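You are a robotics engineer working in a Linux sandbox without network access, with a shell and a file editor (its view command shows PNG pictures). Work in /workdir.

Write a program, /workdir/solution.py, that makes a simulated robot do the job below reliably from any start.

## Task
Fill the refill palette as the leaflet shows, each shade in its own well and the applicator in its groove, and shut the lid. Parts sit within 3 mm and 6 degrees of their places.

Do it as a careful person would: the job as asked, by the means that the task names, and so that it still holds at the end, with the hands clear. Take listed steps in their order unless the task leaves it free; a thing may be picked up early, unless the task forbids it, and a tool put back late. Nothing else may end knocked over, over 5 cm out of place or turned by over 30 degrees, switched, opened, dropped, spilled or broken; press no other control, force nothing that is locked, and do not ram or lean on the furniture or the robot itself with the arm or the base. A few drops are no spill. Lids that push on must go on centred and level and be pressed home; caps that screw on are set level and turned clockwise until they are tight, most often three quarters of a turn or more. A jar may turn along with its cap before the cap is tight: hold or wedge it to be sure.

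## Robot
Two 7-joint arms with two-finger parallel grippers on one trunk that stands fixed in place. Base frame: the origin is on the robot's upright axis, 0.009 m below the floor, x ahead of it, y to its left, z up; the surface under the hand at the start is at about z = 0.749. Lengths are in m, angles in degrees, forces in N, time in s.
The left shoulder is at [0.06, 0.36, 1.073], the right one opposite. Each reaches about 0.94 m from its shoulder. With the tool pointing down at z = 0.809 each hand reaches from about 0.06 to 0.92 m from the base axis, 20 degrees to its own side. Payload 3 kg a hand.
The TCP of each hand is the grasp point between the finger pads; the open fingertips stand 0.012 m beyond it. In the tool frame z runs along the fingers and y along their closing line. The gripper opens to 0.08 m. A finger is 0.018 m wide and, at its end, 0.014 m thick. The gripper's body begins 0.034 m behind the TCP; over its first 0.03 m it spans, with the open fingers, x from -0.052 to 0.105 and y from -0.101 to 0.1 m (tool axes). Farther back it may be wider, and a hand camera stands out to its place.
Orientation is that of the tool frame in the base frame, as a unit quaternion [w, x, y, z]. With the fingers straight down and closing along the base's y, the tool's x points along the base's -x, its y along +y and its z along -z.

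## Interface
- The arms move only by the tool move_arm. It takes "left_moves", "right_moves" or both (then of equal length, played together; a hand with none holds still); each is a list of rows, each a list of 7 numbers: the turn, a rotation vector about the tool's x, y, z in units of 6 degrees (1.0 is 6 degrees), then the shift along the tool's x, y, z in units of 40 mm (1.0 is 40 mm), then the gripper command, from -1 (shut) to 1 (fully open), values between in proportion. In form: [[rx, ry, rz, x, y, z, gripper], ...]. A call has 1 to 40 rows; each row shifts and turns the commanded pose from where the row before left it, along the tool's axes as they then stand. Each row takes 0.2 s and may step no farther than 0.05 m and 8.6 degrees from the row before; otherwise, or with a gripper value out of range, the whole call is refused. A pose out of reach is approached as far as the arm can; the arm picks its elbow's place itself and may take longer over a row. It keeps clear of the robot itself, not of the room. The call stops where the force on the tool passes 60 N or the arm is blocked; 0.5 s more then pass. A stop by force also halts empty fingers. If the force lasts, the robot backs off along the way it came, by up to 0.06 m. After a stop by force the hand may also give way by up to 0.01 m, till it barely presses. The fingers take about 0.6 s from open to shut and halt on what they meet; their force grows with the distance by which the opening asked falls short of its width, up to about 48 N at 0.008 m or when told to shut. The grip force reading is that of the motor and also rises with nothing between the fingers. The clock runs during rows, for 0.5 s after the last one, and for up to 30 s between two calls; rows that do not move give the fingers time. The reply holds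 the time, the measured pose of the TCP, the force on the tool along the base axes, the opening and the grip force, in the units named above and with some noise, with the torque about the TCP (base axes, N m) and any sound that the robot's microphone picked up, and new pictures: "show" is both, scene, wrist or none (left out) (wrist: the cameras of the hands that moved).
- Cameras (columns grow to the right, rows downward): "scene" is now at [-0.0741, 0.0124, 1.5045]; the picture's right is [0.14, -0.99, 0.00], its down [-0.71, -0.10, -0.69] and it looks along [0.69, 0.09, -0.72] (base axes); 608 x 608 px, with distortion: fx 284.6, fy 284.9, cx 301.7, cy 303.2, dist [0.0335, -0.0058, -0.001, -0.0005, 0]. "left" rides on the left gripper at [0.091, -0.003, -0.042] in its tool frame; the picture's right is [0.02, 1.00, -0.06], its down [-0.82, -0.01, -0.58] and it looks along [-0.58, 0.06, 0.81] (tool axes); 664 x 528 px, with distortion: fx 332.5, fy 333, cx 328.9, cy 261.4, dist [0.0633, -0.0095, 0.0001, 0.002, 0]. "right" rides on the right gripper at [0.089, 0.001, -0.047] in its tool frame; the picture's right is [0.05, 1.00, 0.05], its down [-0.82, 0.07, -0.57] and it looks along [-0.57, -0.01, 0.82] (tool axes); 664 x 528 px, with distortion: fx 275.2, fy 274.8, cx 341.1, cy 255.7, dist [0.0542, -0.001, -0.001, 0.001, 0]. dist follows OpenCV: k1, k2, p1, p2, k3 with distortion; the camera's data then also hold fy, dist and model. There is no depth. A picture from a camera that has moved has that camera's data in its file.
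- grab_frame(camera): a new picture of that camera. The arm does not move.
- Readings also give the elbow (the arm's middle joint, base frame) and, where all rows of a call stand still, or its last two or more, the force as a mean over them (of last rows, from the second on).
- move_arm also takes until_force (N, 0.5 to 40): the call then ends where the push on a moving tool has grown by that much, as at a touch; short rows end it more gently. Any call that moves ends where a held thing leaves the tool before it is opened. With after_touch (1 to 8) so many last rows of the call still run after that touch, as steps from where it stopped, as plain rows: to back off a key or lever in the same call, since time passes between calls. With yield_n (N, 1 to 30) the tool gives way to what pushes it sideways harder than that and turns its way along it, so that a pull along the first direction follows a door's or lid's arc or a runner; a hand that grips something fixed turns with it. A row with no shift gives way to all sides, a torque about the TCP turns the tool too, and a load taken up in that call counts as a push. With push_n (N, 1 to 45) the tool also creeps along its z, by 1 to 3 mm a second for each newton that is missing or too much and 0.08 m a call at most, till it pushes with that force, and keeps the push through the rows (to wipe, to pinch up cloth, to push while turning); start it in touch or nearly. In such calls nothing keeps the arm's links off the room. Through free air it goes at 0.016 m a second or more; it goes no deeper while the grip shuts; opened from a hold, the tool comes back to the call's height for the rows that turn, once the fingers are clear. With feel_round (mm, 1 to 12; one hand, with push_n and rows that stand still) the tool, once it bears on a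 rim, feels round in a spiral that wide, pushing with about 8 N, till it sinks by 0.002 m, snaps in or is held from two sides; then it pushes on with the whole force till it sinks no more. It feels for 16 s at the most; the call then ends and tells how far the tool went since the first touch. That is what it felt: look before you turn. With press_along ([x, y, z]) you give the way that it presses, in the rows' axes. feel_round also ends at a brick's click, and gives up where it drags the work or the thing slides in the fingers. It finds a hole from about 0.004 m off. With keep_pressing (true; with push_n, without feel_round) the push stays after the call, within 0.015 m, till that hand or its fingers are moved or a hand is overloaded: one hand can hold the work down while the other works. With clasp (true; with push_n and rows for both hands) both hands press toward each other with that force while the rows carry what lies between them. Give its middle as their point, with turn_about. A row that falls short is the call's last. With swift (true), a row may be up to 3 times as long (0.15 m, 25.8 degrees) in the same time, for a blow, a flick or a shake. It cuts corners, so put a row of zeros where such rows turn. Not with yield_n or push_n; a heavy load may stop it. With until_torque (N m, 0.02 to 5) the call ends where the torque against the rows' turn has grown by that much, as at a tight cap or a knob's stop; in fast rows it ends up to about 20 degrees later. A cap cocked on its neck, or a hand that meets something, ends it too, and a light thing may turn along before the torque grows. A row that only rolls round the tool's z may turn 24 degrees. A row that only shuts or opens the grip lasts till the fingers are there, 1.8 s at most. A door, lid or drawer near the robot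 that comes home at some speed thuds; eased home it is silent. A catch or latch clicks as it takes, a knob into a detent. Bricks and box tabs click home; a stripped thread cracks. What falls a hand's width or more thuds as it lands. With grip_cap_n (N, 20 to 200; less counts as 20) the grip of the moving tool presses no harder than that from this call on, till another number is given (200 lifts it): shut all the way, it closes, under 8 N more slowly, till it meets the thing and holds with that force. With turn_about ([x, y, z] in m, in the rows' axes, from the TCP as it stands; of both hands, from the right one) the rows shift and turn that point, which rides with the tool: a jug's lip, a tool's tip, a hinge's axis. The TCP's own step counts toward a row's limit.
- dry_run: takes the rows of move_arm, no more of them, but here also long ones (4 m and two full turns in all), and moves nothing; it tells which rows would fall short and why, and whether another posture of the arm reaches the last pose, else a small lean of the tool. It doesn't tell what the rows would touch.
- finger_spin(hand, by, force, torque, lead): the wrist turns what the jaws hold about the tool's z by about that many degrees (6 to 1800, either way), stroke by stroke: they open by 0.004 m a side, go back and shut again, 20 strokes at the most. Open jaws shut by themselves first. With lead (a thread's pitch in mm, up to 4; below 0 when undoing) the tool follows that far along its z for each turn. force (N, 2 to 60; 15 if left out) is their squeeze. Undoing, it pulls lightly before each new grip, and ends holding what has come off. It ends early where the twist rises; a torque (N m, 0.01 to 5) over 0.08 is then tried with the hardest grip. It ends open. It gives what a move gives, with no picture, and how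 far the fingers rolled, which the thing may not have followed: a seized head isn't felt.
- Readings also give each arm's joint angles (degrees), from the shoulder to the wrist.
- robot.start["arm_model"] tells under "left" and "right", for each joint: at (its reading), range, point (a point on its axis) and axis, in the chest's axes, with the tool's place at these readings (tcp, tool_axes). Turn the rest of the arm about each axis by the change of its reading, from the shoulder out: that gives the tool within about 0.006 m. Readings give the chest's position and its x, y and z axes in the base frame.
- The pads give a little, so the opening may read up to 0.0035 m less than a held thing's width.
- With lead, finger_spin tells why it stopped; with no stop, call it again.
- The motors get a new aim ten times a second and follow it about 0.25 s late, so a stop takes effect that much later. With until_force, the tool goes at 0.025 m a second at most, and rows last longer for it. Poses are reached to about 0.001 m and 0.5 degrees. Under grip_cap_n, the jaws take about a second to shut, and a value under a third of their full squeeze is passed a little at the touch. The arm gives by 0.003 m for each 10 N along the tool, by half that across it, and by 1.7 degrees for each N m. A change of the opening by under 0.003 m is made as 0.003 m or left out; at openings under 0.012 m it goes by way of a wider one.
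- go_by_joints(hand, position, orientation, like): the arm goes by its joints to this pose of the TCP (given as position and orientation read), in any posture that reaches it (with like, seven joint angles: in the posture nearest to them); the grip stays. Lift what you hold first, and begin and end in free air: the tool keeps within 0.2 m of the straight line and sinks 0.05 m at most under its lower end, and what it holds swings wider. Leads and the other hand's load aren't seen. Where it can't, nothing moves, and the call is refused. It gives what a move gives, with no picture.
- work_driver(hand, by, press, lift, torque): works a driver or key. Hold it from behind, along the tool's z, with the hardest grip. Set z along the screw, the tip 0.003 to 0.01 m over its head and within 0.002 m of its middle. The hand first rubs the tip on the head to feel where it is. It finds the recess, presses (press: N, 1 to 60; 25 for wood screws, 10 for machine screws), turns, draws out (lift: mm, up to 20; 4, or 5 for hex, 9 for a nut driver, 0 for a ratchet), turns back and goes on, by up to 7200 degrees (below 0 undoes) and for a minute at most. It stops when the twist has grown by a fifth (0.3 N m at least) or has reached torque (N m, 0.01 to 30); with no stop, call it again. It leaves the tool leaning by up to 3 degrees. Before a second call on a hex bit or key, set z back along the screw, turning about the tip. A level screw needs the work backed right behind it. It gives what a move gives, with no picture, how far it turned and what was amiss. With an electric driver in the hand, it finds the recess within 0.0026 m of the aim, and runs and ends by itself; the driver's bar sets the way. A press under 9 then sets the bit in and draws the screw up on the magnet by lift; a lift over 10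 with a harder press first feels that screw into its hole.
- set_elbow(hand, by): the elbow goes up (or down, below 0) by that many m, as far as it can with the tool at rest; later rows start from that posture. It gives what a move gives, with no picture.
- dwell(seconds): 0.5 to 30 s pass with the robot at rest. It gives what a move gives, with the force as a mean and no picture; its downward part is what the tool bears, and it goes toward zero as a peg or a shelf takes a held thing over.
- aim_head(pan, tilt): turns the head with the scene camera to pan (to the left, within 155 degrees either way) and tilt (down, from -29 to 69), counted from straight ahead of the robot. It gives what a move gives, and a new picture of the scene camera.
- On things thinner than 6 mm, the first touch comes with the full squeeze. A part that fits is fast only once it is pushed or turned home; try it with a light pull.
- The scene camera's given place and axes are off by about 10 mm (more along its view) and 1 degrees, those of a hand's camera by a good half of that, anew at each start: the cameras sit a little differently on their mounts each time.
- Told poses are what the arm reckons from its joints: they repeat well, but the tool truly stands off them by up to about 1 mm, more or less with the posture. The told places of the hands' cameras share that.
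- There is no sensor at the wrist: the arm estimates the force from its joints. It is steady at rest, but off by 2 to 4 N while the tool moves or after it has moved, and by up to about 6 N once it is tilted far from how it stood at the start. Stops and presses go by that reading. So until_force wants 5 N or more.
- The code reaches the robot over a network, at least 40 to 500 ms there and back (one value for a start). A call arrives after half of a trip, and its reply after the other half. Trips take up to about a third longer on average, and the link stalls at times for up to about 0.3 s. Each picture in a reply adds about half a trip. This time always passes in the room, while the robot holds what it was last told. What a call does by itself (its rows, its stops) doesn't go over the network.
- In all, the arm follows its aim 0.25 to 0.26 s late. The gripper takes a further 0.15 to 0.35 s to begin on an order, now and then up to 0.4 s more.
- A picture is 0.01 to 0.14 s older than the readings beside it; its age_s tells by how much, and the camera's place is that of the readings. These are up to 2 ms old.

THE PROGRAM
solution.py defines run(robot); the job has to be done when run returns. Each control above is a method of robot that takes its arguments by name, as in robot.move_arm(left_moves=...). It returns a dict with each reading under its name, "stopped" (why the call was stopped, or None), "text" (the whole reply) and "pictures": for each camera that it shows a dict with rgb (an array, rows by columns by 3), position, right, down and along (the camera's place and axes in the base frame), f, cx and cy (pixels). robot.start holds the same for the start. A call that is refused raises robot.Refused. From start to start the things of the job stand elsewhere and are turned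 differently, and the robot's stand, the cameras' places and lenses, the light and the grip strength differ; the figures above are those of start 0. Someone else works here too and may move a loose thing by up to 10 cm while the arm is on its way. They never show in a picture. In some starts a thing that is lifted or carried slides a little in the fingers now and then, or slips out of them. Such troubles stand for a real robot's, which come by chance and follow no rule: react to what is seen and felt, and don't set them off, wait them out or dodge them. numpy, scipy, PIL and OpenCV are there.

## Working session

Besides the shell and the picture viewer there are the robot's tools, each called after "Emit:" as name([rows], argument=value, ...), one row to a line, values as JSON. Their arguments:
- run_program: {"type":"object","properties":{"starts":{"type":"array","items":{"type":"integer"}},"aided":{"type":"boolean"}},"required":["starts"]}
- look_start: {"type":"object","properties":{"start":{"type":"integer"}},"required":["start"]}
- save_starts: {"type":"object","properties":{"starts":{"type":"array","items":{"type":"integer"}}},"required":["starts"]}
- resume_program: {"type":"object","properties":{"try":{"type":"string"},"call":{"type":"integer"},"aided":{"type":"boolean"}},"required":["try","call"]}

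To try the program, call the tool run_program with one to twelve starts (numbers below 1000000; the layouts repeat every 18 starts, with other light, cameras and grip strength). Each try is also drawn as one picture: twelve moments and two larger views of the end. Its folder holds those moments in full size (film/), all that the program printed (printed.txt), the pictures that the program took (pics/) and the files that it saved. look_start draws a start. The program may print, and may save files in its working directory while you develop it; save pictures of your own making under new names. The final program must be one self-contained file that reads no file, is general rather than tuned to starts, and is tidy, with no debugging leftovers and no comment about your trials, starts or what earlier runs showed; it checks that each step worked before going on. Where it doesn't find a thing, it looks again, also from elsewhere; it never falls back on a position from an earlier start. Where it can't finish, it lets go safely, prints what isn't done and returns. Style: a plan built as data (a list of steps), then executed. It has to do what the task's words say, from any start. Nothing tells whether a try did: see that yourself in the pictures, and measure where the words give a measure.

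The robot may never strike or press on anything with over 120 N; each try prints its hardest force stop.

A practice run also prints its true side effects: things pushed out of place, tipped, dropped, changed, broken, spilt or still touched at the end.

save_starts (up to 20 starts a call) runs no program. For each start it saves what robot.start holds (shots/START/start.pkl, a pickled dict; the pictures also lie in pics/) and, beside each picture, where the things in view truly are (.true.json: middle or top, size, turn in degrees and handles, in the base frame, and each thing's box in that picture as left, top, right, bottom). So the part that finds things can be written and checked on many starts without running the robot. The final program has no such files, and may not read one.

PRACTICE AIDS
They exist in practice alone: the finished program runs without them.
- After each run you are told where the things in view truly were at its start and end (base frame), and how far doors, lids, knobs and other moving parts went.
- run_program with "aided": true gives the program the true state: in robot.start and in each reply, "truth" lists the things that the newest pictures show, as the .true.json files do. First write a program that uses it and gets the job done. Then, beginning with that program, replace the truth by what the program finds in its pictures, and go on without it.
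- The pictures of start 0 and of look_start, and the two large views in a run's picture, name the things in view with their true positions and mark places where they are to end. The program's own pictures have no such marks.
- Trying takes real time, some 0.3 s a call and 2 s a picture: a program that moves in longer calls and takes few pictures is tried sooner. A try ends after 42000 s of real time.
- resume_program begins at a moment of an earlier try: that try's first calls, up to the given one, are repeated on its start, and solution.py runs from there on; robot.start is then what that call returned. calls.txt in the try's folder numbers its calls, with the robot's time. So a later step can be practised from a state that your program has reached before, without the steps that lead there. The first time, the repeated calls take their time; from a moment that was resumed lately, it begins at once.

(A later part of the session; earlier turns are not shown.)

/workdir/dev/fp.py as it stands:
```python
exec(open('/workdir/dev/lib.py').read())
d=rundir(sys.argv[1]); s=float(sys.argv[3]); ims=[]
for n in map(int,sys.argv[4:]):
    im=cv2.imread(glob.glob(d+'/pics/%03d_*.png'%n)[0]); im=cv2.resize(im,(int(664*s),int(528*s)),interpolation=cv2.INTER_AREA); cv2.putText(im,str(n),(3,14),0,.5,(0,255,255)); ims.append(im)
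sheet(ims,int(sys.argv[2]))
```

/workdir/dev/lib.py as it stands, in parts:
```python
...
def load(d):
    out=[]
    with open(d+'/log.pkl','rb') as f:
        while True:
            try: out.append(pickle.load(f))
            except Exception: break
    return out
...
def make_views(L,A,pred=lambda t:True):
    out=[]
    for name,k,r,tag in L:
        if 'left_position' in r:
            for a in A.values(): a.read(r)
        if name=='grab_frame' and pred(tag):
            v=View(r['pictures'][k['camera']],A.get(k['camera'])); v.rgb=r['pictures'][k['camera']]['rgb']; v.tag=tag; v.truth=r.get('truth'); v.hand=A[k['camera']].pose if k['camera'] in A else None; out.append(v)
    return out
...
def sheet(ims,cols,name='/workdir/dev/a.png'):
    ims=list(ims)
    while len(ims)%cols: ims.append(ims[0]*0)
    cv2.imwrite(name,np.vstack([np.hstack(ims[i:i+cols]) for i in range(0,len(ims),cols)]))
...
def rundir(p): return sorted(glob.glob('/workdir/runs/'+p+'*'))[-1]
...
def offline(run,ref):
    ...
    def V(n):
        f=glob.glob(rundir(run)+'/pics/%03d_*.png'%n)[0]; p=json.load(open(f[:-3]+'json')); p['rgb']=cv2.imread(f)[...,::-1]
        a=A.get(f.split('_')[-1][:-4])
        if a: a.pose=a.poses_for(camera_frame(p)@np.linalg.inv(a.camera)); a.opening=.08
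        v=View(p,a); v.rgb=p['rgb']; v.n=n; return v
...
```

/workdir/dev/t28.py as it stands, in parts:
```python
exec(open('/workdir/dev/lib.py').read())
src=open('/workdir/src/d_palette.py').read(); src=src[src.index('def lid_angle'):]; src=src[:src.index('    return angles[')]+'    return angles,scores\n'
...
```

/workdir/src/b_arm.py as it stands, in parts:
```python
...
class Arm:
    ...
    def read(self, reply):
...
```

View /workdir/dev/a.png

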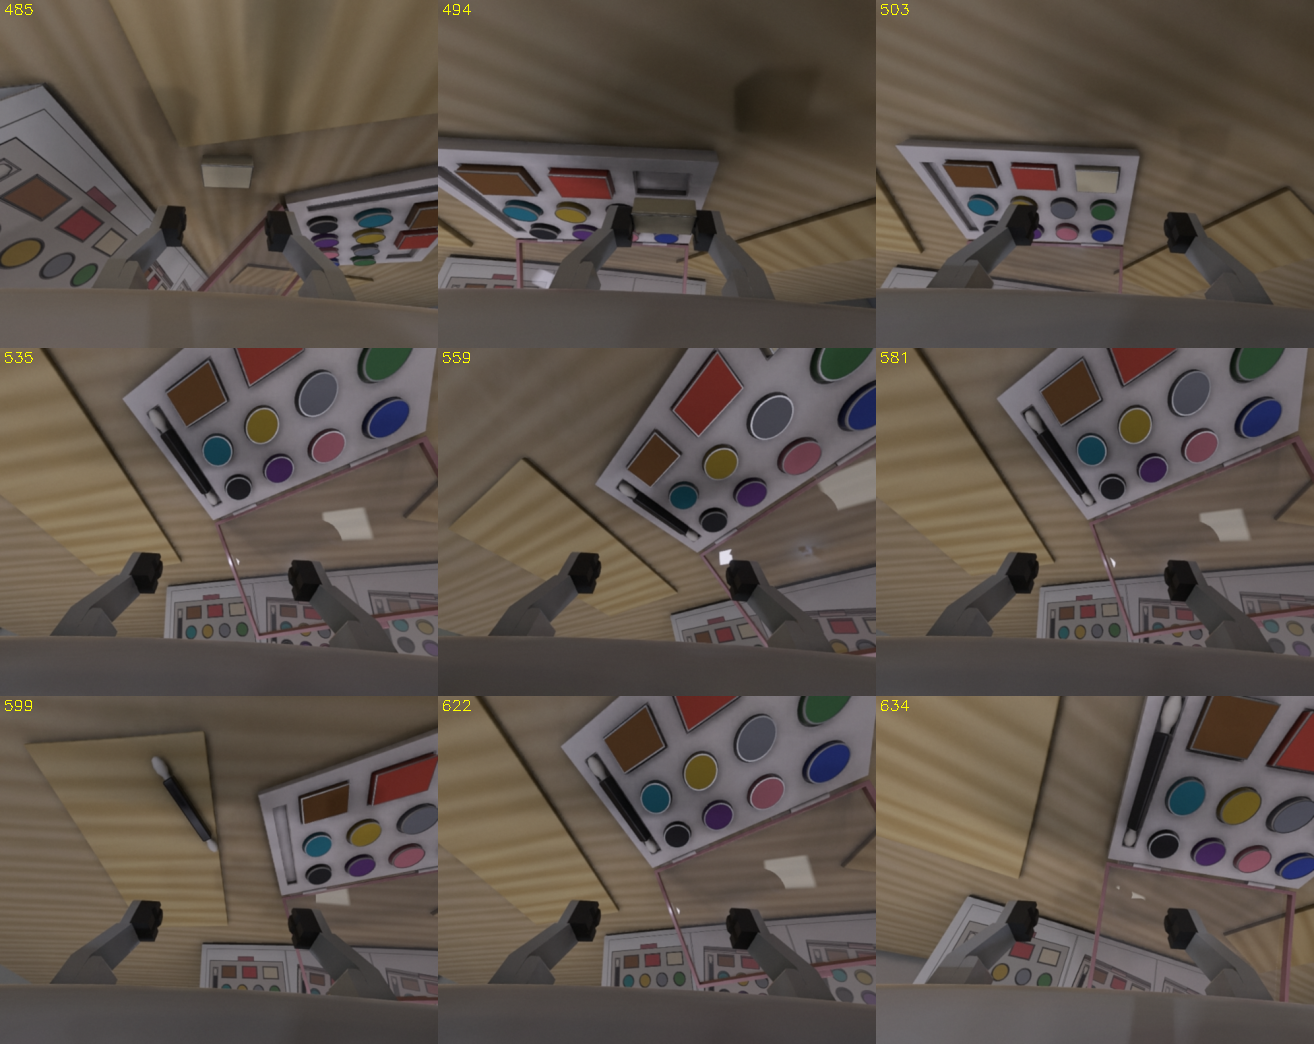

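```bash
cd /workdir && cat > dev/z.py <<'E'
exec(open('/workdir/dev/lib.py').read())
d=rundir('034_start154')
ims=[]
import json
for n in (533,535,537,620,622,624,630,632,634,636,638,654):
    f=glob.glob(d+'/pics/%03d_*.png'%n)[0]
    im=cv2.imread(f); j=json.load(open(f[:-4]+'.json'))
    p=np.array([0.671,-0.11,0.761])-j['position']
    u=j['cx']+j['f']*(p@j['right'])/(p@j['along']); v=j['cy']+j['f']*(p@j['down'])/(p@j['along'])
    c=cv2.getRectSubPix(im,(200,200),(float(u),float(v))); c=cv2.resize(cv2.convertScaleAbs(c,alpha=1.6),(330,330),interpolation=cv2.INTER_CUBIC)
    cv2.putText(c,str(n),(3,14),0,.5,(0,255,255)); ims.append(c)
sheet(ims,4)
E
python dev/z.py; grep -n "STICK" src/*.py | grep -v f_parts
```

```text
src/a_geometry.py:36:STICK = Shape((50 * MM, 5.25 * MM, 5.25 * MM), ((84 * MM, 0, 90),))
src/b_arm.py:305:    if part.shape is STICK:
src/b_arm.py:308:    rolls = (0, -12, 12) if part.shape is STICK or tilt_of(part.pose) > 1 else (0,)
src/b_arm.py:309:    deepest = 2 * half[2] - (3 if part.shape is STICK else 4) * MM
src/d_palette.py:27:    for shape in ROUND, OBLONG, STICK:
src/g_job.py:111:        scene.parts.append(Part("applicator", STICK, STICK.seats[0]))
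src/g_job.py:445:    for shape in ROUND, OBLONG, STICK:
```

View /workdir/dev/a.png

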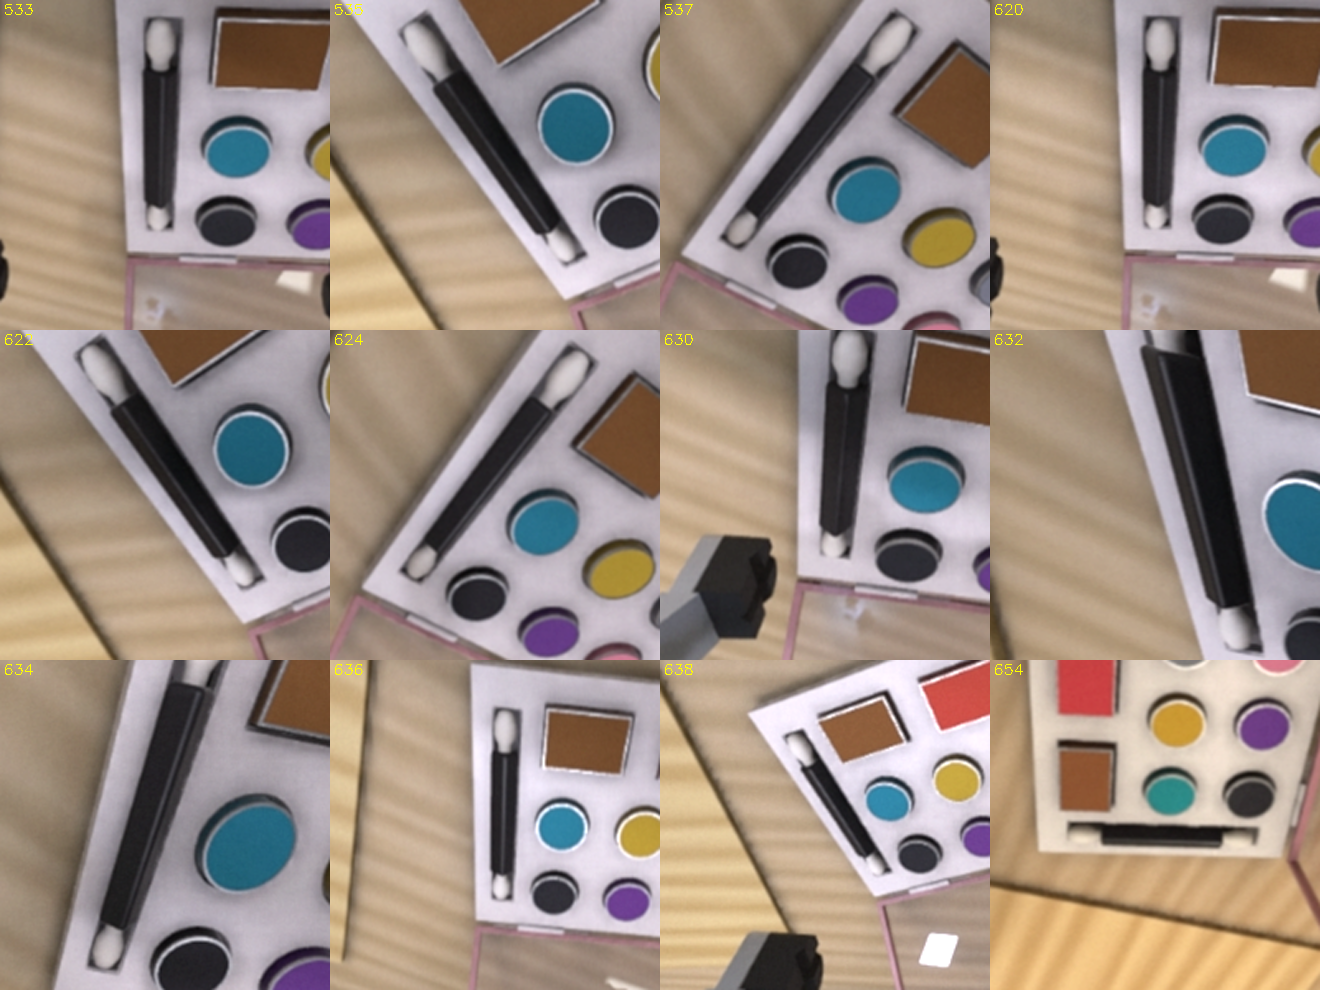

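```bash
cd /workdir && cat src/b_arm.py
```

```text
# ---------------------------------------------------------------- arms

TOOL_AXES = np.array([-1.0, 1.0, -1.0])
UPPER_ARM, FOREARM, FOREARM_KINK = 0.3266, 0.3928, 12.1
WRIST_HEIGHT, WRIST_OFFSET = 0.207, 0.088
LONGEST_SPAN = 0.706
ROLL_PLAY = 145
ELBOW_UP = [0, 0, 0, 120, 0, 60, 0]
ROW_TIME = 0.2
FAST, STEADY, SLOW, FEELING = 0.22, 0.12, 0.05, 0.01
LIGHT_TOUCH = 6
LIGHT_GRIP = 20
# The gripper's body and the wrist, in mm: two corners of each box and the spacing of its points.
HAND_BOXES = [((-23, -104, 33), (23, 104, 135), 10), ((-34, -50, 75), (34, 50, 115), 12),
              ((23, -18, 45), (55, 18, 88), 9), ((-80, -10, 70), (-34, 10, 106), 12),
              ((0, -84, 112), (84, 0, 160), 17), ((-54, -54, 112), (54, 54, 300), 19)]
# The same for the forearm's end, from the wrist: x runs along it, and y toward the robot's middle.
FOREARM_BOXES = [((-120, -55, -30), (30, 130, 55), 31), ((-105, -55, -58), (30, 130, -58), 16),
                 ((46, -55, -46), (46, 130, -46), 16), ((58, -55, -30), (58, 130, 30), 16)]


class Arm:
    """One arm: its reach, the room its hand takes, and its moves."""

    def __init__(self, robot, name):
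        self.robot, self.name = robot, name
        self.side = 1 if name == "left" else -1
        self.shoulder = np.add(robot.start["chest position"], [0.06, 0.36 * self.side, 0])
        self.rest = np.array([0.38, 0.54 * self.side, 1.08, 0, 0, 0])
        self.ready = np.array([0.64, 0.26 * self.side, 1.05, 0, 0, 0])
        self.mount = np.zeros(6)
        self.white = None
        self.load = None
        self.load_frame = None
        self.picked_at = None
        self.heard_click = False
        self.read(robot.start)
        self.aperture = min(self.opening, FULL_OPENING)
        self.camera = np.linalg.inv(frames(self.pose)) @ camera_frame(robot.start["pictures"][name])
        x, y, _ = self.camera[:3, 3] / MM
        camera = [((x - 28, y - 18, 56), (x + 14, y + 18, 90), 9), ((x - 16, y - 18, 44), (x + 6, y + 18, 56), 9)]
        self.body = np.vstack([box_surface(*box) for box in HAND_BOXES + camera]) * MM
        self.forearm = np.vstack([box_surface(*box) for box in FOREARM_BOXES]) * [1, -self.side, 1] * MM

    def __str__(self):
        return self.name

    @property
    def parked(self):
        return np.linalg.norm(self.pose[:3] - self.rest[:3]) < 0.02

    @property
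    def twisted(self):
        """Whether the upper arm has turned far from where the elbow points up."""
        return abs(self.reply[self.name + "_joint angles"][2]) > 50

    @property
    def gripping(self):
        return self.aperture == 0 and self.opening > 4 * MM

    def bearing(self, point):
        return np.degrees(np.arctan2(point[1] - self.shoulder[1], point[0] - self.shoulder[0]))

    def read(self, reply):
        self.reply = reply
        self.heard_click |= "click" in reply.get("text", "")
        w, x, y, z = reply[self.name + "_orientation"]
        matrix = frame(*reply[self.name + "_position"])
        matrix[:3, :3] = Rotation.from_quat([x, y, z, w]).as_matrix() * TOOL_AXES
        self.pose = self.poses_for(matrix)
        self.opening = reply[self.name + "_opening"]

    def posture(self, poses):
        """With the elbow up: the wrist's place from the shoulder, its bend and its roll."""
        matrices = frames(poses * [1, 1, 1, 1, 1, 0])
        up = matrices[..., :3, 2]
        wrist = flange = poses[..., :3] + WRIST_HEIGHT * up - self.shoulder
        for _ in range(4):
            span = np.linalg.norm(wrist, axis=-1, keepdims=True)
            out = wrist / span
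            cosine = (span ** 2 + FOREARM ** 2 - UPPER_ARM ** 2) / (2 * span * FOREARM)
            dip = np.arccos(np.clip(cosine, -1, 1)) + np.radians(FOREARM_KINK)
            forearm = out * np.cos(dip) + unit(out * out[..., 2:] - [0, 0, 1]) * np.sin(dip)
            along = (forearm * up).sum(-1, keepdims=True)
            in_plane = unit(np.cross(np.cross([0, 0, 1], out), up))
            lack = np.maximum(0.5 - (forearm * in_plane).sum(-1, keepdims=True), 0)
            ahead = unit(forearm - along * up + lack * in_plane)
            wrist = flange - WRIST_OFFSET * ahead
        bend = np.degrees(np.arctan2((forearm * ahead).sum(-1), -along[..., 0]))
        heading = np.arctan2((ahead * matrices[..., :3, 1]).sum(-1), (ahead * matrices[..., :3, 0]).sum(-1))
        return wrist, bend, poses[..., 5] - np.degrees(heading) + 45 * self.side

    def poses_for(self, matrices):
        """The poses of hand frames, each yaw wound into the wrist's range."""
        poses = poses_of(matrices)
        roll = self.posture(poses)[2]
        poses[..., 5] += wrapped(roll) - roll
        return poses

    def strain(self, poses):
        """How awkward the poses are; infinite where they are out of reach."""
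        wrist, bend, roll = self.posture(poses)
        span = np.linalg.norm(wrist, axis=-1)
        cost = (np.maximum(span - 0.67, 0) / 0.025) ** 2 + (roll / 130) ** 4 + np.maximum(15 - bend, 0) / 12
        apart = np.linalg.norm(poses[..., :2] - self.rest[:2] * [1, -1], axis=-1) > 0.24
        return np.where(apart & (span < LONGEST_SPAN) & (bend > -15) & (np.abs(roll) < ROLL_PLAY), cost, np.inf)

    @staticmethod
    def finger_pieces(opening):
        """Points on the tips and the shanks of both fingers."""
        width, inner = FINGER_HALF_WIDTH, opening / 2
        tip = box_surface((-width, inner, -FINGERTIP), (width, inner + FINGER_THICKNESS, 10 * MM), 4 * MM)
        shank = box_surface((-width - 2 * MM, inner, 10 * MM), (width + 2 * MM, inner + 19 * MM, 36 * MM), 9 * MM)
        shank[:, 1] += (shank[:, 2] - 10 * MM) * 0.35
        return [tip, shank, tip * [1, -1, 1], shank * [1, -1, 1]]

    def fingers(self, opening):
        return np.vstack(self.finger_pieces(opening))

    def bulk(self, poses):
        """Points on the gripper's body, its camera, the wrist and the forearm's end, at each of the poses."""
        _, bend, roll = self.posture(poses)
        hand = frames(poses)
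        wrist = hand @ frames(np.multiply.outer(45 * self.side - roll, [0, 0, 0, 0, 0, 1]))
        wrist = wrist @ frame(-WRIST_OFFSET, 0, WRIST_HEIGHT) @ frames(np.multiply.outer(90 - bend, [0, 0, 0, 0, 1, 0]))
        return np.concatenate([carried(hand, self.body), carried(wrist, self.forearm)], -2)

    def hull(self, poses, opening):
        """Points on the whole hand at each of the poses."""
        return np.concatenate([carried(frames(poses), self.fingers(opening)), self.bulk(poses)], -2)

    def row(self, turn=(0, 0, 0), shift=(0, 0, 0)):
        """A row of move_arm from a turn and a shift in the hand's frame."""
        grip = np.clip(2 * self.aperture / FULL_OPENING - 1, -1, 1)
        return np.concatenate([TOOL_AXES * turn / 6, TOOL_AXES * shift / 0.04, [grip]]).tolist()

    def send(self, rows, **options):
        """Play rows; tells whether they ended at a touch that was asked for."""
        self.read(self.robot.move_arm(**{self.name + "_moves": rows}, **options))
        reason = self.reply["stopped"]
        if reason and "as much as was asked" not in reason:
            raise Setback(reason.split(";")[0])
        return bool(reason)

    def move(self, waypoints, speed=FAST, feel=None):
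        """Go through the waypoints; with feel, only up to a touch of that force, which is told."""
        poses = stepped([self.pose, *waypoints], speed * ROW_TIME, 8)
        matrices = frames(np.vstack([self.pose, poses]))
        rows = [self.row(Rotation.from_matrix(step[:3, :3]).as_rotvec(degrees=True), step[:3, 3])
                for step in np.linalg.inv(matrices[:-1]) @ matrices[1:]]
        options = {"until_force": feel} if feel else {}
        for first in range(0, len(rows), 40):
            if self.send(rows[first:first + 40], **options):
                return True
        if np.linalg.norm(self.pose[:3] - poses[-1, :3]) > 10 * MM:
            raise Setback(f"the {self.name} hand fell short of its goal")
        return False

    def move_by_joints(self, pose):
        """Go to a pose high over the table, and arrive with the elbow up."""
        x, y, z, w = Rotation.from_matrix(frames(pose)[:3, :3] * TOOL_AXES).as_quat().tolist()
        try:
            self.read(self.robot.go_by_joints(hand=self.name, position=pose[:3].tolist(), orientation=[w, x, y, z],
                                              like=ELBOW_UP))
        except self.robot.Refused:
            self.move([pose])

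    def settle(self, pose):
        """Go to a nearby pose and take out what the arm lags behind it."""
        for _ in range(3):
            if np.abs(self.pose - pose)[:3].max() > 0.6 * MM or np.abs(self.pose - pose)[3:].max() > 0.8:
                self.move([pose], SLOW)

    def back_off(self, by):
        count = int(by / (SLOW * ROW_TIME)) + 1
        self.send([self.row(shift=(0, 0, by / count))] * count)

    def grip(self, aperture):
        self.aperture = aperture
        self.send([self.row()], grip_cap_n=LIGHT_GRIP)

    def holds(self, width):
        return -4 * MM < self.opening - width < 2 * MM

    def look(self):
        return View(self.robot.grab_frame(camera=self.name)["pictures"][self.name], self)


# ---------------------------------------------------------------- ways and grips

TALLEST_PART = 19 * MM
HOVER = 36 * MM
PINCH_HEIGHT = 2.3 * MM
RELEASE_PLAY = 3.5 * MM
TAB_PLAY = 18 * MM
PITCHES = 0, -10, 10, -20, 20, -28, 28
FAR_PITCHES = *PITCHES, -32, 32, -37, 37, -45, 45
SKEWS = 0, -10, 10


def ways_between(start, goal):
    """Lists of waypoints from one pose to another: at several heights, straight or with a corner."""
    ends = np.array([start, goal])
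    offsets = np.arange(-3, 4) * 0.06
    for lift in 0, 0.025, 0.06, 0.11, 0.17, 0.24:
        first, last = raised(ends, np.maximum(ends[:, 2].min() + lift - ends[:, 2], 0))
        yield [start, first, last, goal]
        for dx, dy, share in product(offsets, offsets, (0.5, 0, 1)):
            corner = first + (last - first) * share
            corner[:3] = (first[:3] + last[:3]) / 2 + [dx, dy, 0]
            yield [start, first, corner, last, goal]


def route(scene, arm, goal):
    """Waypoints of a short free way to the goal; a load is kept low."""
    solids = scene.obstacles(but=arm.load) + [scene.base_solid()]
    opening = max(arm.opening, arm.aperture)
    load = np.zeros((0, 3))
    if arm.load:
        half = scene.half(arm.load)
        load = carried(arm.load_frame, box_surface(-half, half, 8 * MM))

    def gaps(poses):
        return gap_to(solids, np.concatenate([arm.hull(poses, opening), carried(frames(poses), load)], -2))

    def free(way, wanted):
        for shift, turn in (0.08, 60), (0.012, 7):
            poses = stepped(way, shift, turn)
            apart = np.linalg.norm(poses[:, None, :3] - ends[:, :3], axis=-1)
            needed = np.minimum(end_gaps + np.maximum(apart - 0.03, 0) / 4, wanted).min(1)
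            if np.isinf(arm.strain(poses[apart.min(1) > 0.03])).any() or (gaps(poses) < needed).any():
                return False
        return True

    def out_from_under(end):
        for distance, direction in product(np.arange(6) * 0.03, range(0, 360, 30)):
            beside = end + np.append(frame(yaw=direction)[:3, 0] * distance, [0, 0, 0])
            above = stepped([raised(beside, 0.02), raised(beside, 0.16)], 0.02, 1)
            if gaps(above).min() > 8 * MM and free([end, beside], 4 * MM):
                return beside
        return end

    def length(way):
        legs = np.diff(way, axis=0)[:, :3] * [1, 1, 4 if arm.load else 0.5]
        return np.linalg.norm(legs, axis=1).sum() + 0.01 * len(way)

    ends = np.array([arm.pose, goal])
    end_gaps = gaps(ends) - 1.5 * MM
    detours = [[arm.pose, *way, goal] for way in ways_between(*map(out_from_under, ends))]
    ways = sorted([*ways_between(*ends), *detours], key=length)
    for wanted, way in product((4 * MM, 2 * MM) if arm.load else (12 * MM, 4 * MM), ways):
        if free(way, wanted):
            return way[1:]
    raise Setback(f"no free way for the {arm.name} hand")


def travel(scene, arm, goal):
    """Go to a pose by a free way, halting at its corners so as not to cut them."""
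    for waypoint in route(scene, arm, goal):
        change = np.abs(waypoint - arm.pose)
        if change[:3].max() > 2.5 * MM or change[3:].max() > 1.5:
            low = min(waypoint[2], arm.pose[2]) < scene.table + 0.16
            arm.move([waypoint], STEADY if low else FAST)


def first_free(scene, arm, poses, costs, opening, gap):
    """The cheapest of the poses that the hand can take; None without one."""
    costs = costs + arm.strain(poses)
    solids = scene.obstacles()
    for index in np.argsort(costs)[:np.isfinite(costs).sum()]:
        hull = arm.hull(poses[index], opening)
        if hull[:, 2].min() > scene.table + TALLEST_PART + gap and gap_to(solids, hull, 2 * gap) > gap:
            return poses[index]
    return None


def viewpoint(scene, arm, points, eye, yaw, earlier, gap):
    """A pose that shows the points, near a wished place of the camera and yaw, and apart from earlier views."""
    steps = np.arange(-4, 5) * 0.035
    offsets = np.array(list(product(steps, steps, (0, 0.035, 0.07, 0.12, 0.18))))
    outward = unit(eye[:2] - arm.shoulder[:2])
    attitudes = frames([(0, 0, 0, lean * outward[1], -lean * outward[0], yaw + turn)
                        for lean in (0, 15, 30) for turn in range(0, 360, 30)])
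    eyes = np.repeat(eye + offsets, len(attitudes), 0)
    hands = np.tile(attitudes, (len(offsets), 1, 1))
    hands[:, :3, 3] = eyes - hands[:, :3, :3] @ arm.camera[:3, 3]
    right, down, depth = np.moveaxis(carried(np.linalg.inv(hands @ arm.camera), points), -1, 0)
    shown = (np.abs(right) < 0.85 * depth) & (down > -0.68 * depth) & (down < 0.3 * depth)
    poses = arm.poses_for(hands)
    costs = np.linalg.norm(eyes - eye, axis=1) / 0.035 + np.abs(wrapped(poses[:, 5] - yaw)) / 50
    costs += tilt_of(poses) / 20 + 14 * (1 - shown.mean(1))
    for view in earlier:
        costs += 6 * (np.linalg.norm(eyes[:, :2] - view.camera[:2, 3], axis=1) < 0.06)
    pose = first_free(scene, arm, poses, costs, FULL_OPENING, gap)
    if pose is None:
        raise Setback(f"no place for the {arm.name} hand to look from")
    return pose


def grips_on(scene, part, pitches=PITCHES, skews=(0,)):
    """The ways to hold a part: hand frames in its upright frame, as taken and as held, with widths and costs."""
    half = scene.half(part)
    turns = (90, 270) if part.standing else (0, 90, 180, 270) if part.shape is OBLONG else part.shape.turns
    shifts = [0]
    if part.shape is STICK:
        to_seat = within(frames(part.pose), scene.seat_frame(part)[:3, 3])[0] * scene.over_base(part.pose[:3])
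        shifts += [side * BETWEEN_ROWS * scene.scale + np.clip(to_seat, -9 * MM, 9 * MM) for side in (-1, 1)]
    rolls = (0, -12, 12) if part.shape is STICK or tilt_of(part.pose) > 1 else (0,)
    deepest = 2 * half[2] - (3 if part.shape is STICK else 4) * MM
    depths = deepest, deepest - 2.6 * MM, max(deepest - 5 * MM, 3.3 * MM)
    taken, held, widths, costs = [], [], [], []
    for turn, shift, pitch, roll, skew, depth in product(turns, shifts, pitches, rolls, skews, depths):
        pinch = frame(shift, 0, PINCH_HEIGHT, yaw=turn)
        height = half[2] - depth - PINCH_HEIGHT + abs(pitch) / 14 * MM
        hand = frame(lean_y=pitch) @ frame(z=height + FINGERTIP)
        taken.append(pinch @ frame(z=abs(roll) / 8 * MM, lean_x=roll, yaw=skew) @ hand)
        held.append(pinch @ hand)
        widths.append(2 * half[0 if turn % 180 == 90 else 1])
        costs.append((pitch / 12) ** 2 + abs(roll) / 3 + abs(skew) / 2 + ((deepest - depth) / (1.5 * MM)) ** 2
                     + (shift / 0.02) ** 2)
    return np.array(taken), np.array(held), np.array(widths), np.array(costs)


def working_cost(scene, arm, part, poses, openings, least_gap):
    """The cost of coming down to each pose at a part; infinite where there is no room."""
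    keys, inverse = np.unique(np.round(np.column_stack([poses, openings]), 5) + 0.0, axis=0, return_inverse=True)
    poses, openings = keys[:, :6], keys[:, 6]
    costs = arm.strain(poses)
    solids = scene.obstacles(but=part)
    for opening in np.unique(openings):
        chosen = np.isfinite(costs) & (openings == opening)
        hull = arm.hull(poses[chosen], opening)
        gap = np.minimum(gap_to(solids, hull), gap_to(solids, hull + [0, 0, HOVER]))
        ground = np.minimum(hull[..., 2].min(-1) - scene.table, gap_to([scene.base_solid()], hull))
        crowding = (np.maximum(7 * MM - gap, 0) / (3.5 * MM)) ** 2
        costs[chosen] += np.where((gap > least_gap) & (ground > 0.2 * MM), crowding, np.inf)
    return costs[inverse.ravel()]


def release_poses(scene, arm, matrices, floor):
    """The hand poses of these frames, raised where the fingertips would reach under the floor."""
    poses = arm.poses_for(matrices)
    lowest = carried(matrices, arm.fingers(2 * ROUND.half[1] * scene.scale)[::3])[..., 2].min(-1)
    return raised(poses, np.maximum(floor + 0.8 * MM - lowest, 0))


@dataclass
class Transfer:
    """How one hand takes a part to a target; held is the part's frame in the hand's."""
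    cost: float
    arm: Arm
    held: np.ndarray
    pick: np.ndarray
    place: np.ndarray
    width: float
    opening: float


def pick_options(scene, arm, part, taken, widths):
    """For each grip: the hand's pose, the opening to come down with, and the cost."""
    picks = arm.poses_for(frames(part.pose) @ taken)
    plays, least_gaps, extra_costs = np.array([13, 7, 4.5]) * MM, (0.5 * MM, 0.5 * MM, -MM), (0, 2, 9)
    costs = np.array([working_cost(scene, arm, part, picks, widths + play, gap) + extra
                      for play, gap, extra in zip(plays, least_gaps, extra_costs)])
    cost = costs.min(0) + (tilt_of(picks) / 25) ** 2
    for yaw in part.failed_grips:
        cost += 12 * (np.abs(wrapped(picks[:, 5] - yaw, 180)) < 35)
    return picks, widths + plays[costs.argmin(0)], cost


def best_transfer(scene, arms, part, grips, goals):
    """The easiest way to the first goal that can be reached, each as target frames and a floor; None without one."""
    taken, held, widths, grip_costs = grips
    picking = {arm: pick_options(scene, arm, part, taken, widths) for arm in arms}
    for targets, floor in goals:
        hands = np.array(targets) @ held[:, None]
        upright = (np.abs(hands[..., 2, 1]) < 0.02) & (hands[..., 2, 2] > 0.52)
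        options = []
        for arm, (picks, openings, pick_costs) in picking.items():
            grip, target = np.nonzero(np.isfinite(pick_costs)[:, None] & upright)
            if not len(grip):
                continue
            places = release_poses(scene, arm, hands[grip, target], floor)
            costs = working_cost(scene, arm, part, places, widths[grip] + RELEASE_PLAY, -1.5 * MM)
            costs += (grip_costs + pick_costs + np.abs(picks[:, 5] - arm.pose[5]) / 150)[grip]
            costs += np.abs(places[:, 5] - picks[grip, 5]) / 120 + (tilt_of(places) / 30) ** 4
            best = costs.argmin()
            if np.isfinite(costs[best]):
                chosen = grip[best]
                options.append(Transfer(costs[best], arm, np.linalg.inv(held[chosen]), picks[chosen], places[best],
                                        widths[chosen], openings[chosen]))
        if options:
            return min(options, key=lambda option: option.cost)
    return None


def transfer_to_seat(scene, arms, part):
    """A way to bring a part to its seat; None without one, or while another part lies there."""
    seat, half = scene.seat_frame(part), scene.half(part)
    taken = gap_to(scene.part_solids(but=part), carried(seat, box_surface(-half, half, 4 * MM))) < MM
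    if taken or part.lie is not FACE_UP:
        return None
    targets = [seat @ frame(yaw=turn) for turn in part.shape.turns]
    goals = [(targets, scene.palette[2] + height * scene.scale) for height in (0, WELL_DEPTH)]
    return best_transfer(scene, arms, part, grips_on(scene, part), goals)


def aside_frames(scene, part, tip):
    """Ways to let a part go at the origin, tipped by an angle about its length."""
    _, width, height = scene.half(part)
    tipped = frame(z=width * np.sin(np.radians(tip)) + height * np.cos(np.radians(tip)), lean_x=tip)
    turns = part.shape.turns if part.lie is FACE_DOWN else (0,)
    return np.array([frame(yaw=yaw) @ tipped @ frame(yaw=turn) for yaw in range(0, 360, 30) for turn in turns])


def spare_spots(scene, arms, part):
    """Places with room for a part: first where parts have lain, then beside the palette; nearer ones first."""
    rim = box_surface((-1, -1, 0), (1, 1, 1), 1)
    rim = rim[(rim[:, 2] == 0) & rim.any(1)] * (BASE_HALF * scene.scale + 55 * MM)
    beside = carried(frames(scene.palette), rim) * [1, 1, 0] + [0, 0, scene.table]
    solids = scene.lid_solids(None) + scene.leaflet_solids() + scene.part_solids(but=part) + [scene.base_solid()]
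    column = np.outer(np.arange(12) * 0.01, [0, 0, 1])
    room = min(scene.half(part)[0] + 25 * MM, 50 * MM)

    def roomy(spots):
        spots = [spot for spot in spots if gap_to(solids, spot + column, 2 * room) > room]
        return sorted(spots, key=lambda spot: max(np.linalg.norm(spot - arm.shoulder) for arm in arms))

    return roomy(scene.free_spots)[:4] + roomy(beside)


def transfer_aside(scene, arms, part):
    """A way to lay a part on a spare spot, if it can so that one that isn't face up topples on by a quarter."""
    tips = (0,) if part.lie is FACE_UP else (55,) if part.standing else (77, 0)
    goals = [(frame(*spot) @ aside_frames(scene, part, tip), spot[2])
             for tip, spot in product(tips, spare_spots(scene, arms, part))]
    grips = grips_on(scene, part, FAR_PITCHES, (0,) if part.shape is ROUND else SKEWS)
    return best_transfer(scene, arms, part, grips, goals)


def note_laid_aside(part, transfer):
    """Note where and how a part comes to lie when it is let go at the end of a transfer."""
    part.pose = poses_of(frames(transfer.place) @ transfer.held)
    if tilt_of(part.pose) > 45:
        part.pose[5] = np.degrees(np.arctan2(part.pose[4], part.pose[3]))
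        part.lie = FACE_UP if part.standing else ON_SIDE
    part.pose[3:5] = 0


@dataclass
class Swing:
    """How a hand holds the lid by the ends of its tab and turns with it to an angle."""
    cost: float
    arm: Arm
    angle: float
    entry: np.ndarray
    arc: np.ndarray
    leave: np.ndarray


def tab_grip(scene, arm, pitch, yaw):
    """The hand's frame in the lid's, with the fingers beside the tab and just clear of the lid."""
    grip = frame(z=TAB_HEIGHT * scene.scale) @ frame(lean_x=pitch, yaw=yaw) @ frame(z=2 * MM)
    points = carried(grip, arm.fingers(0))
    level = (points[:, 2] > -2 * MM) & (points[:, 2] < LID_HEIGHT * scene.scale + 3 * MM)
    return frame(y=-LID_LENGTH * scene.scale - 2 * MM - points[level, 1].max()) @ grip


def best_swing(scene, arms, goal):
    """The easiest way to swing the lid toward an angle, as far as one grip goes; None without one."""
    angles = np.linspace(scene.lid, goal, int(abs(goal - scene.lid) / 4) + 2)
    hinges = np.array([scene.lid_frame(angle) for angle in angles])
    solids = scene.leaflet_solids() + scene.part_solids() + [scene.base_solid()]
    opening = 2 * TAB_HALF_WIDTH * scene.scale + TAB_PLAY
    options = []
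    for arm, pitch, yaw in product(arms, range(0, 181, 10), (90, -90)):
        grip = tab_grip(scene, arm, pitch, yaw)
        held, clear = poses = arm.poses_for(np.array([hinges @ grip, hinges @ grip @ frame(z=40 * MM)]))
        costs = (arm.strain(poses) + (tilt_of(poses) / 45) ** 4).max(0)
        costs[(tilt_of(held) > 64) | (np.abs(held[:, 5] - held[0, 5]) > 90)] = np.inf
        count = np.isfinite(np.maximum.accumulate(costs)).sum()
        if count < 2:
            continue
        hull = arm.hull(poses[:, :count], opening)
        gaps = np.minimum(gap_to(solids, hull), hull[..., 2].min(-1) - scene.table - 6 * MM).min(0)
        gaps = np.minimum(gaps, gap_to(scene.lid_solids(scene.lid), arm.bulk(held[0])))
        costs = costs[:count] + np.where(gaps > 6 * MM, np.maximum(18 * MM - gaps, 0) / (4 * MM), np.inf)
        for last, cost in enumerate(np.maximum.accumulate(costs)):
            left = abs(goal - angles[last])
            if np.isfinite(cost) and (left == 0 or last >= 4):
                cost += left / 3 + 3 * (left > 0)
                options.append(Swing(cost, arm, angles[last], clear[0], held[:last + 1], clear[last]))
    return min(options, key=lambda option: option.cost, default=None)


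def tab_is_barred(scene, arms):
    """Whether the lid stands so far toward the leaflet that a hand could hardly take its tab."""
    tab = carried(scene.lid_frame(scene.lid), [[0, -LID_LENGTH * scene.scale, 0]])
    farther = replace(scene, palette=scene.palette + [6 * MM, 0, 0, 0, 0, 0], parts=[])
    return gap_to(scene.leaflet_solids(), tab, 0.1) < 0.1 and not best_swing(farther, arms, 0)
```

```bash
cd /workdir && python dev/fp.py 034_start154 2 1 517 524 604 613; sed -n 1,75p src/a_geometry.py
```

```text
"""Fill the refill palette as its leaflet shows and shut the lid.

The hand cameras find the palette, are calibrated on it, read the leaflet and find the
parts. From that a plan is built as a list of steps. Every step checks its outcome; after
a failed step the robot looks again and plans the rest anew.

Lengths are in metres and angles in degrees. A pose is (x, y, z, lean about x, lean about
y, yaw). A hand's frame sits at the TCP with z up the hand, y along the closing line and
x away from the camera. Sizes of things are nominal; their common scale is measured.
"""
from collections import Counter
from dataclasses import dataclass, field, replace
from itertools import product

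import cv2
import numpy as np
from scipy.optimize import least_squares, linear_sum_assignment
from scipy.spatial.transform import Rotation

MM = 0.001


@dataclass(frozen=True)
class Shape:
    """A kind of part: half its size, and its seats in the palette as (u, v, yaw)."""
    half: tuple
    seats: tuple
    turns: tuple = (0, 180)


# The palette's frame sits in the middle of its top; u runs to the groove, v to the hinge.
ROUND = Shape((13 * MM, 13 * MM, 6 * MM),
              tuple((u * MM, v * MM, 0) for v in (42, 0) for u in (-72, -30, 12, 54)),
              tuple(range(0, 360, 15)))
OBLONG = Shape((19 * MM, 13 * MM, 6 * MM), tuple((u * MM, -42 * MM, 0) for u in (-65, -9, 47)))
STICK = Shape((50 * MM, 5.25 * MM, 5.25 * MM), ((84 * MM, 0, 90),))
BASE_HALF = np.array([100, 68, 6]) * MM
WELL_DEPTH = 6 * MM
BETWEEN_ROWS = 21 * MM
HINGE = 70 * MM
LID_LENGTH = 138 * MM
LID_HEIGHT = 13 * MM
TAB_LENGTH = 12 * MM
TAB_HALF_WIDTH = 22 * MM
TAB_HEIGHT = 10.5 * MM
LEAFLET_HALF = np.array([210, 150]) * MM

FINGERTIP = 12 * MM
FINGER_HALF_WIDTH = 9 * MM
FINGER_THICKNESS = 14 * MM
FULL_OPENING = 80 * MM


class Setback(Exception):
    """A step did not come out as planned."""


# ---------------------------------------------------------------- geometry

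def unit(vectors):
    return vectors / np.maximum(np.linalg.norm(vectors, axis=-1, keepdims=True), 1e-12)


def wrapped(angles, period=360):
    return (angles + period / 2) % period - period / 2


def frames(poses):
    """The 4 x 4 frames of one or many poses."""
    poses = np.asarray(poses, float)
    flat = poses.reshape(-1, 6)
    lean = Rotation.from_rotvec(flat[:, 3:] * [1, 1, 0], degrees=True)
    yaw = Rotation.from_rotvec(flat[:, 3:] * [0, 0, 1], degrees=True)
    result = np.tile(np.eye(4), (len(flat), 1, 1))
    result[:, :3, :3] = lean.as_matrix() @ yaw.as_matrix()
```

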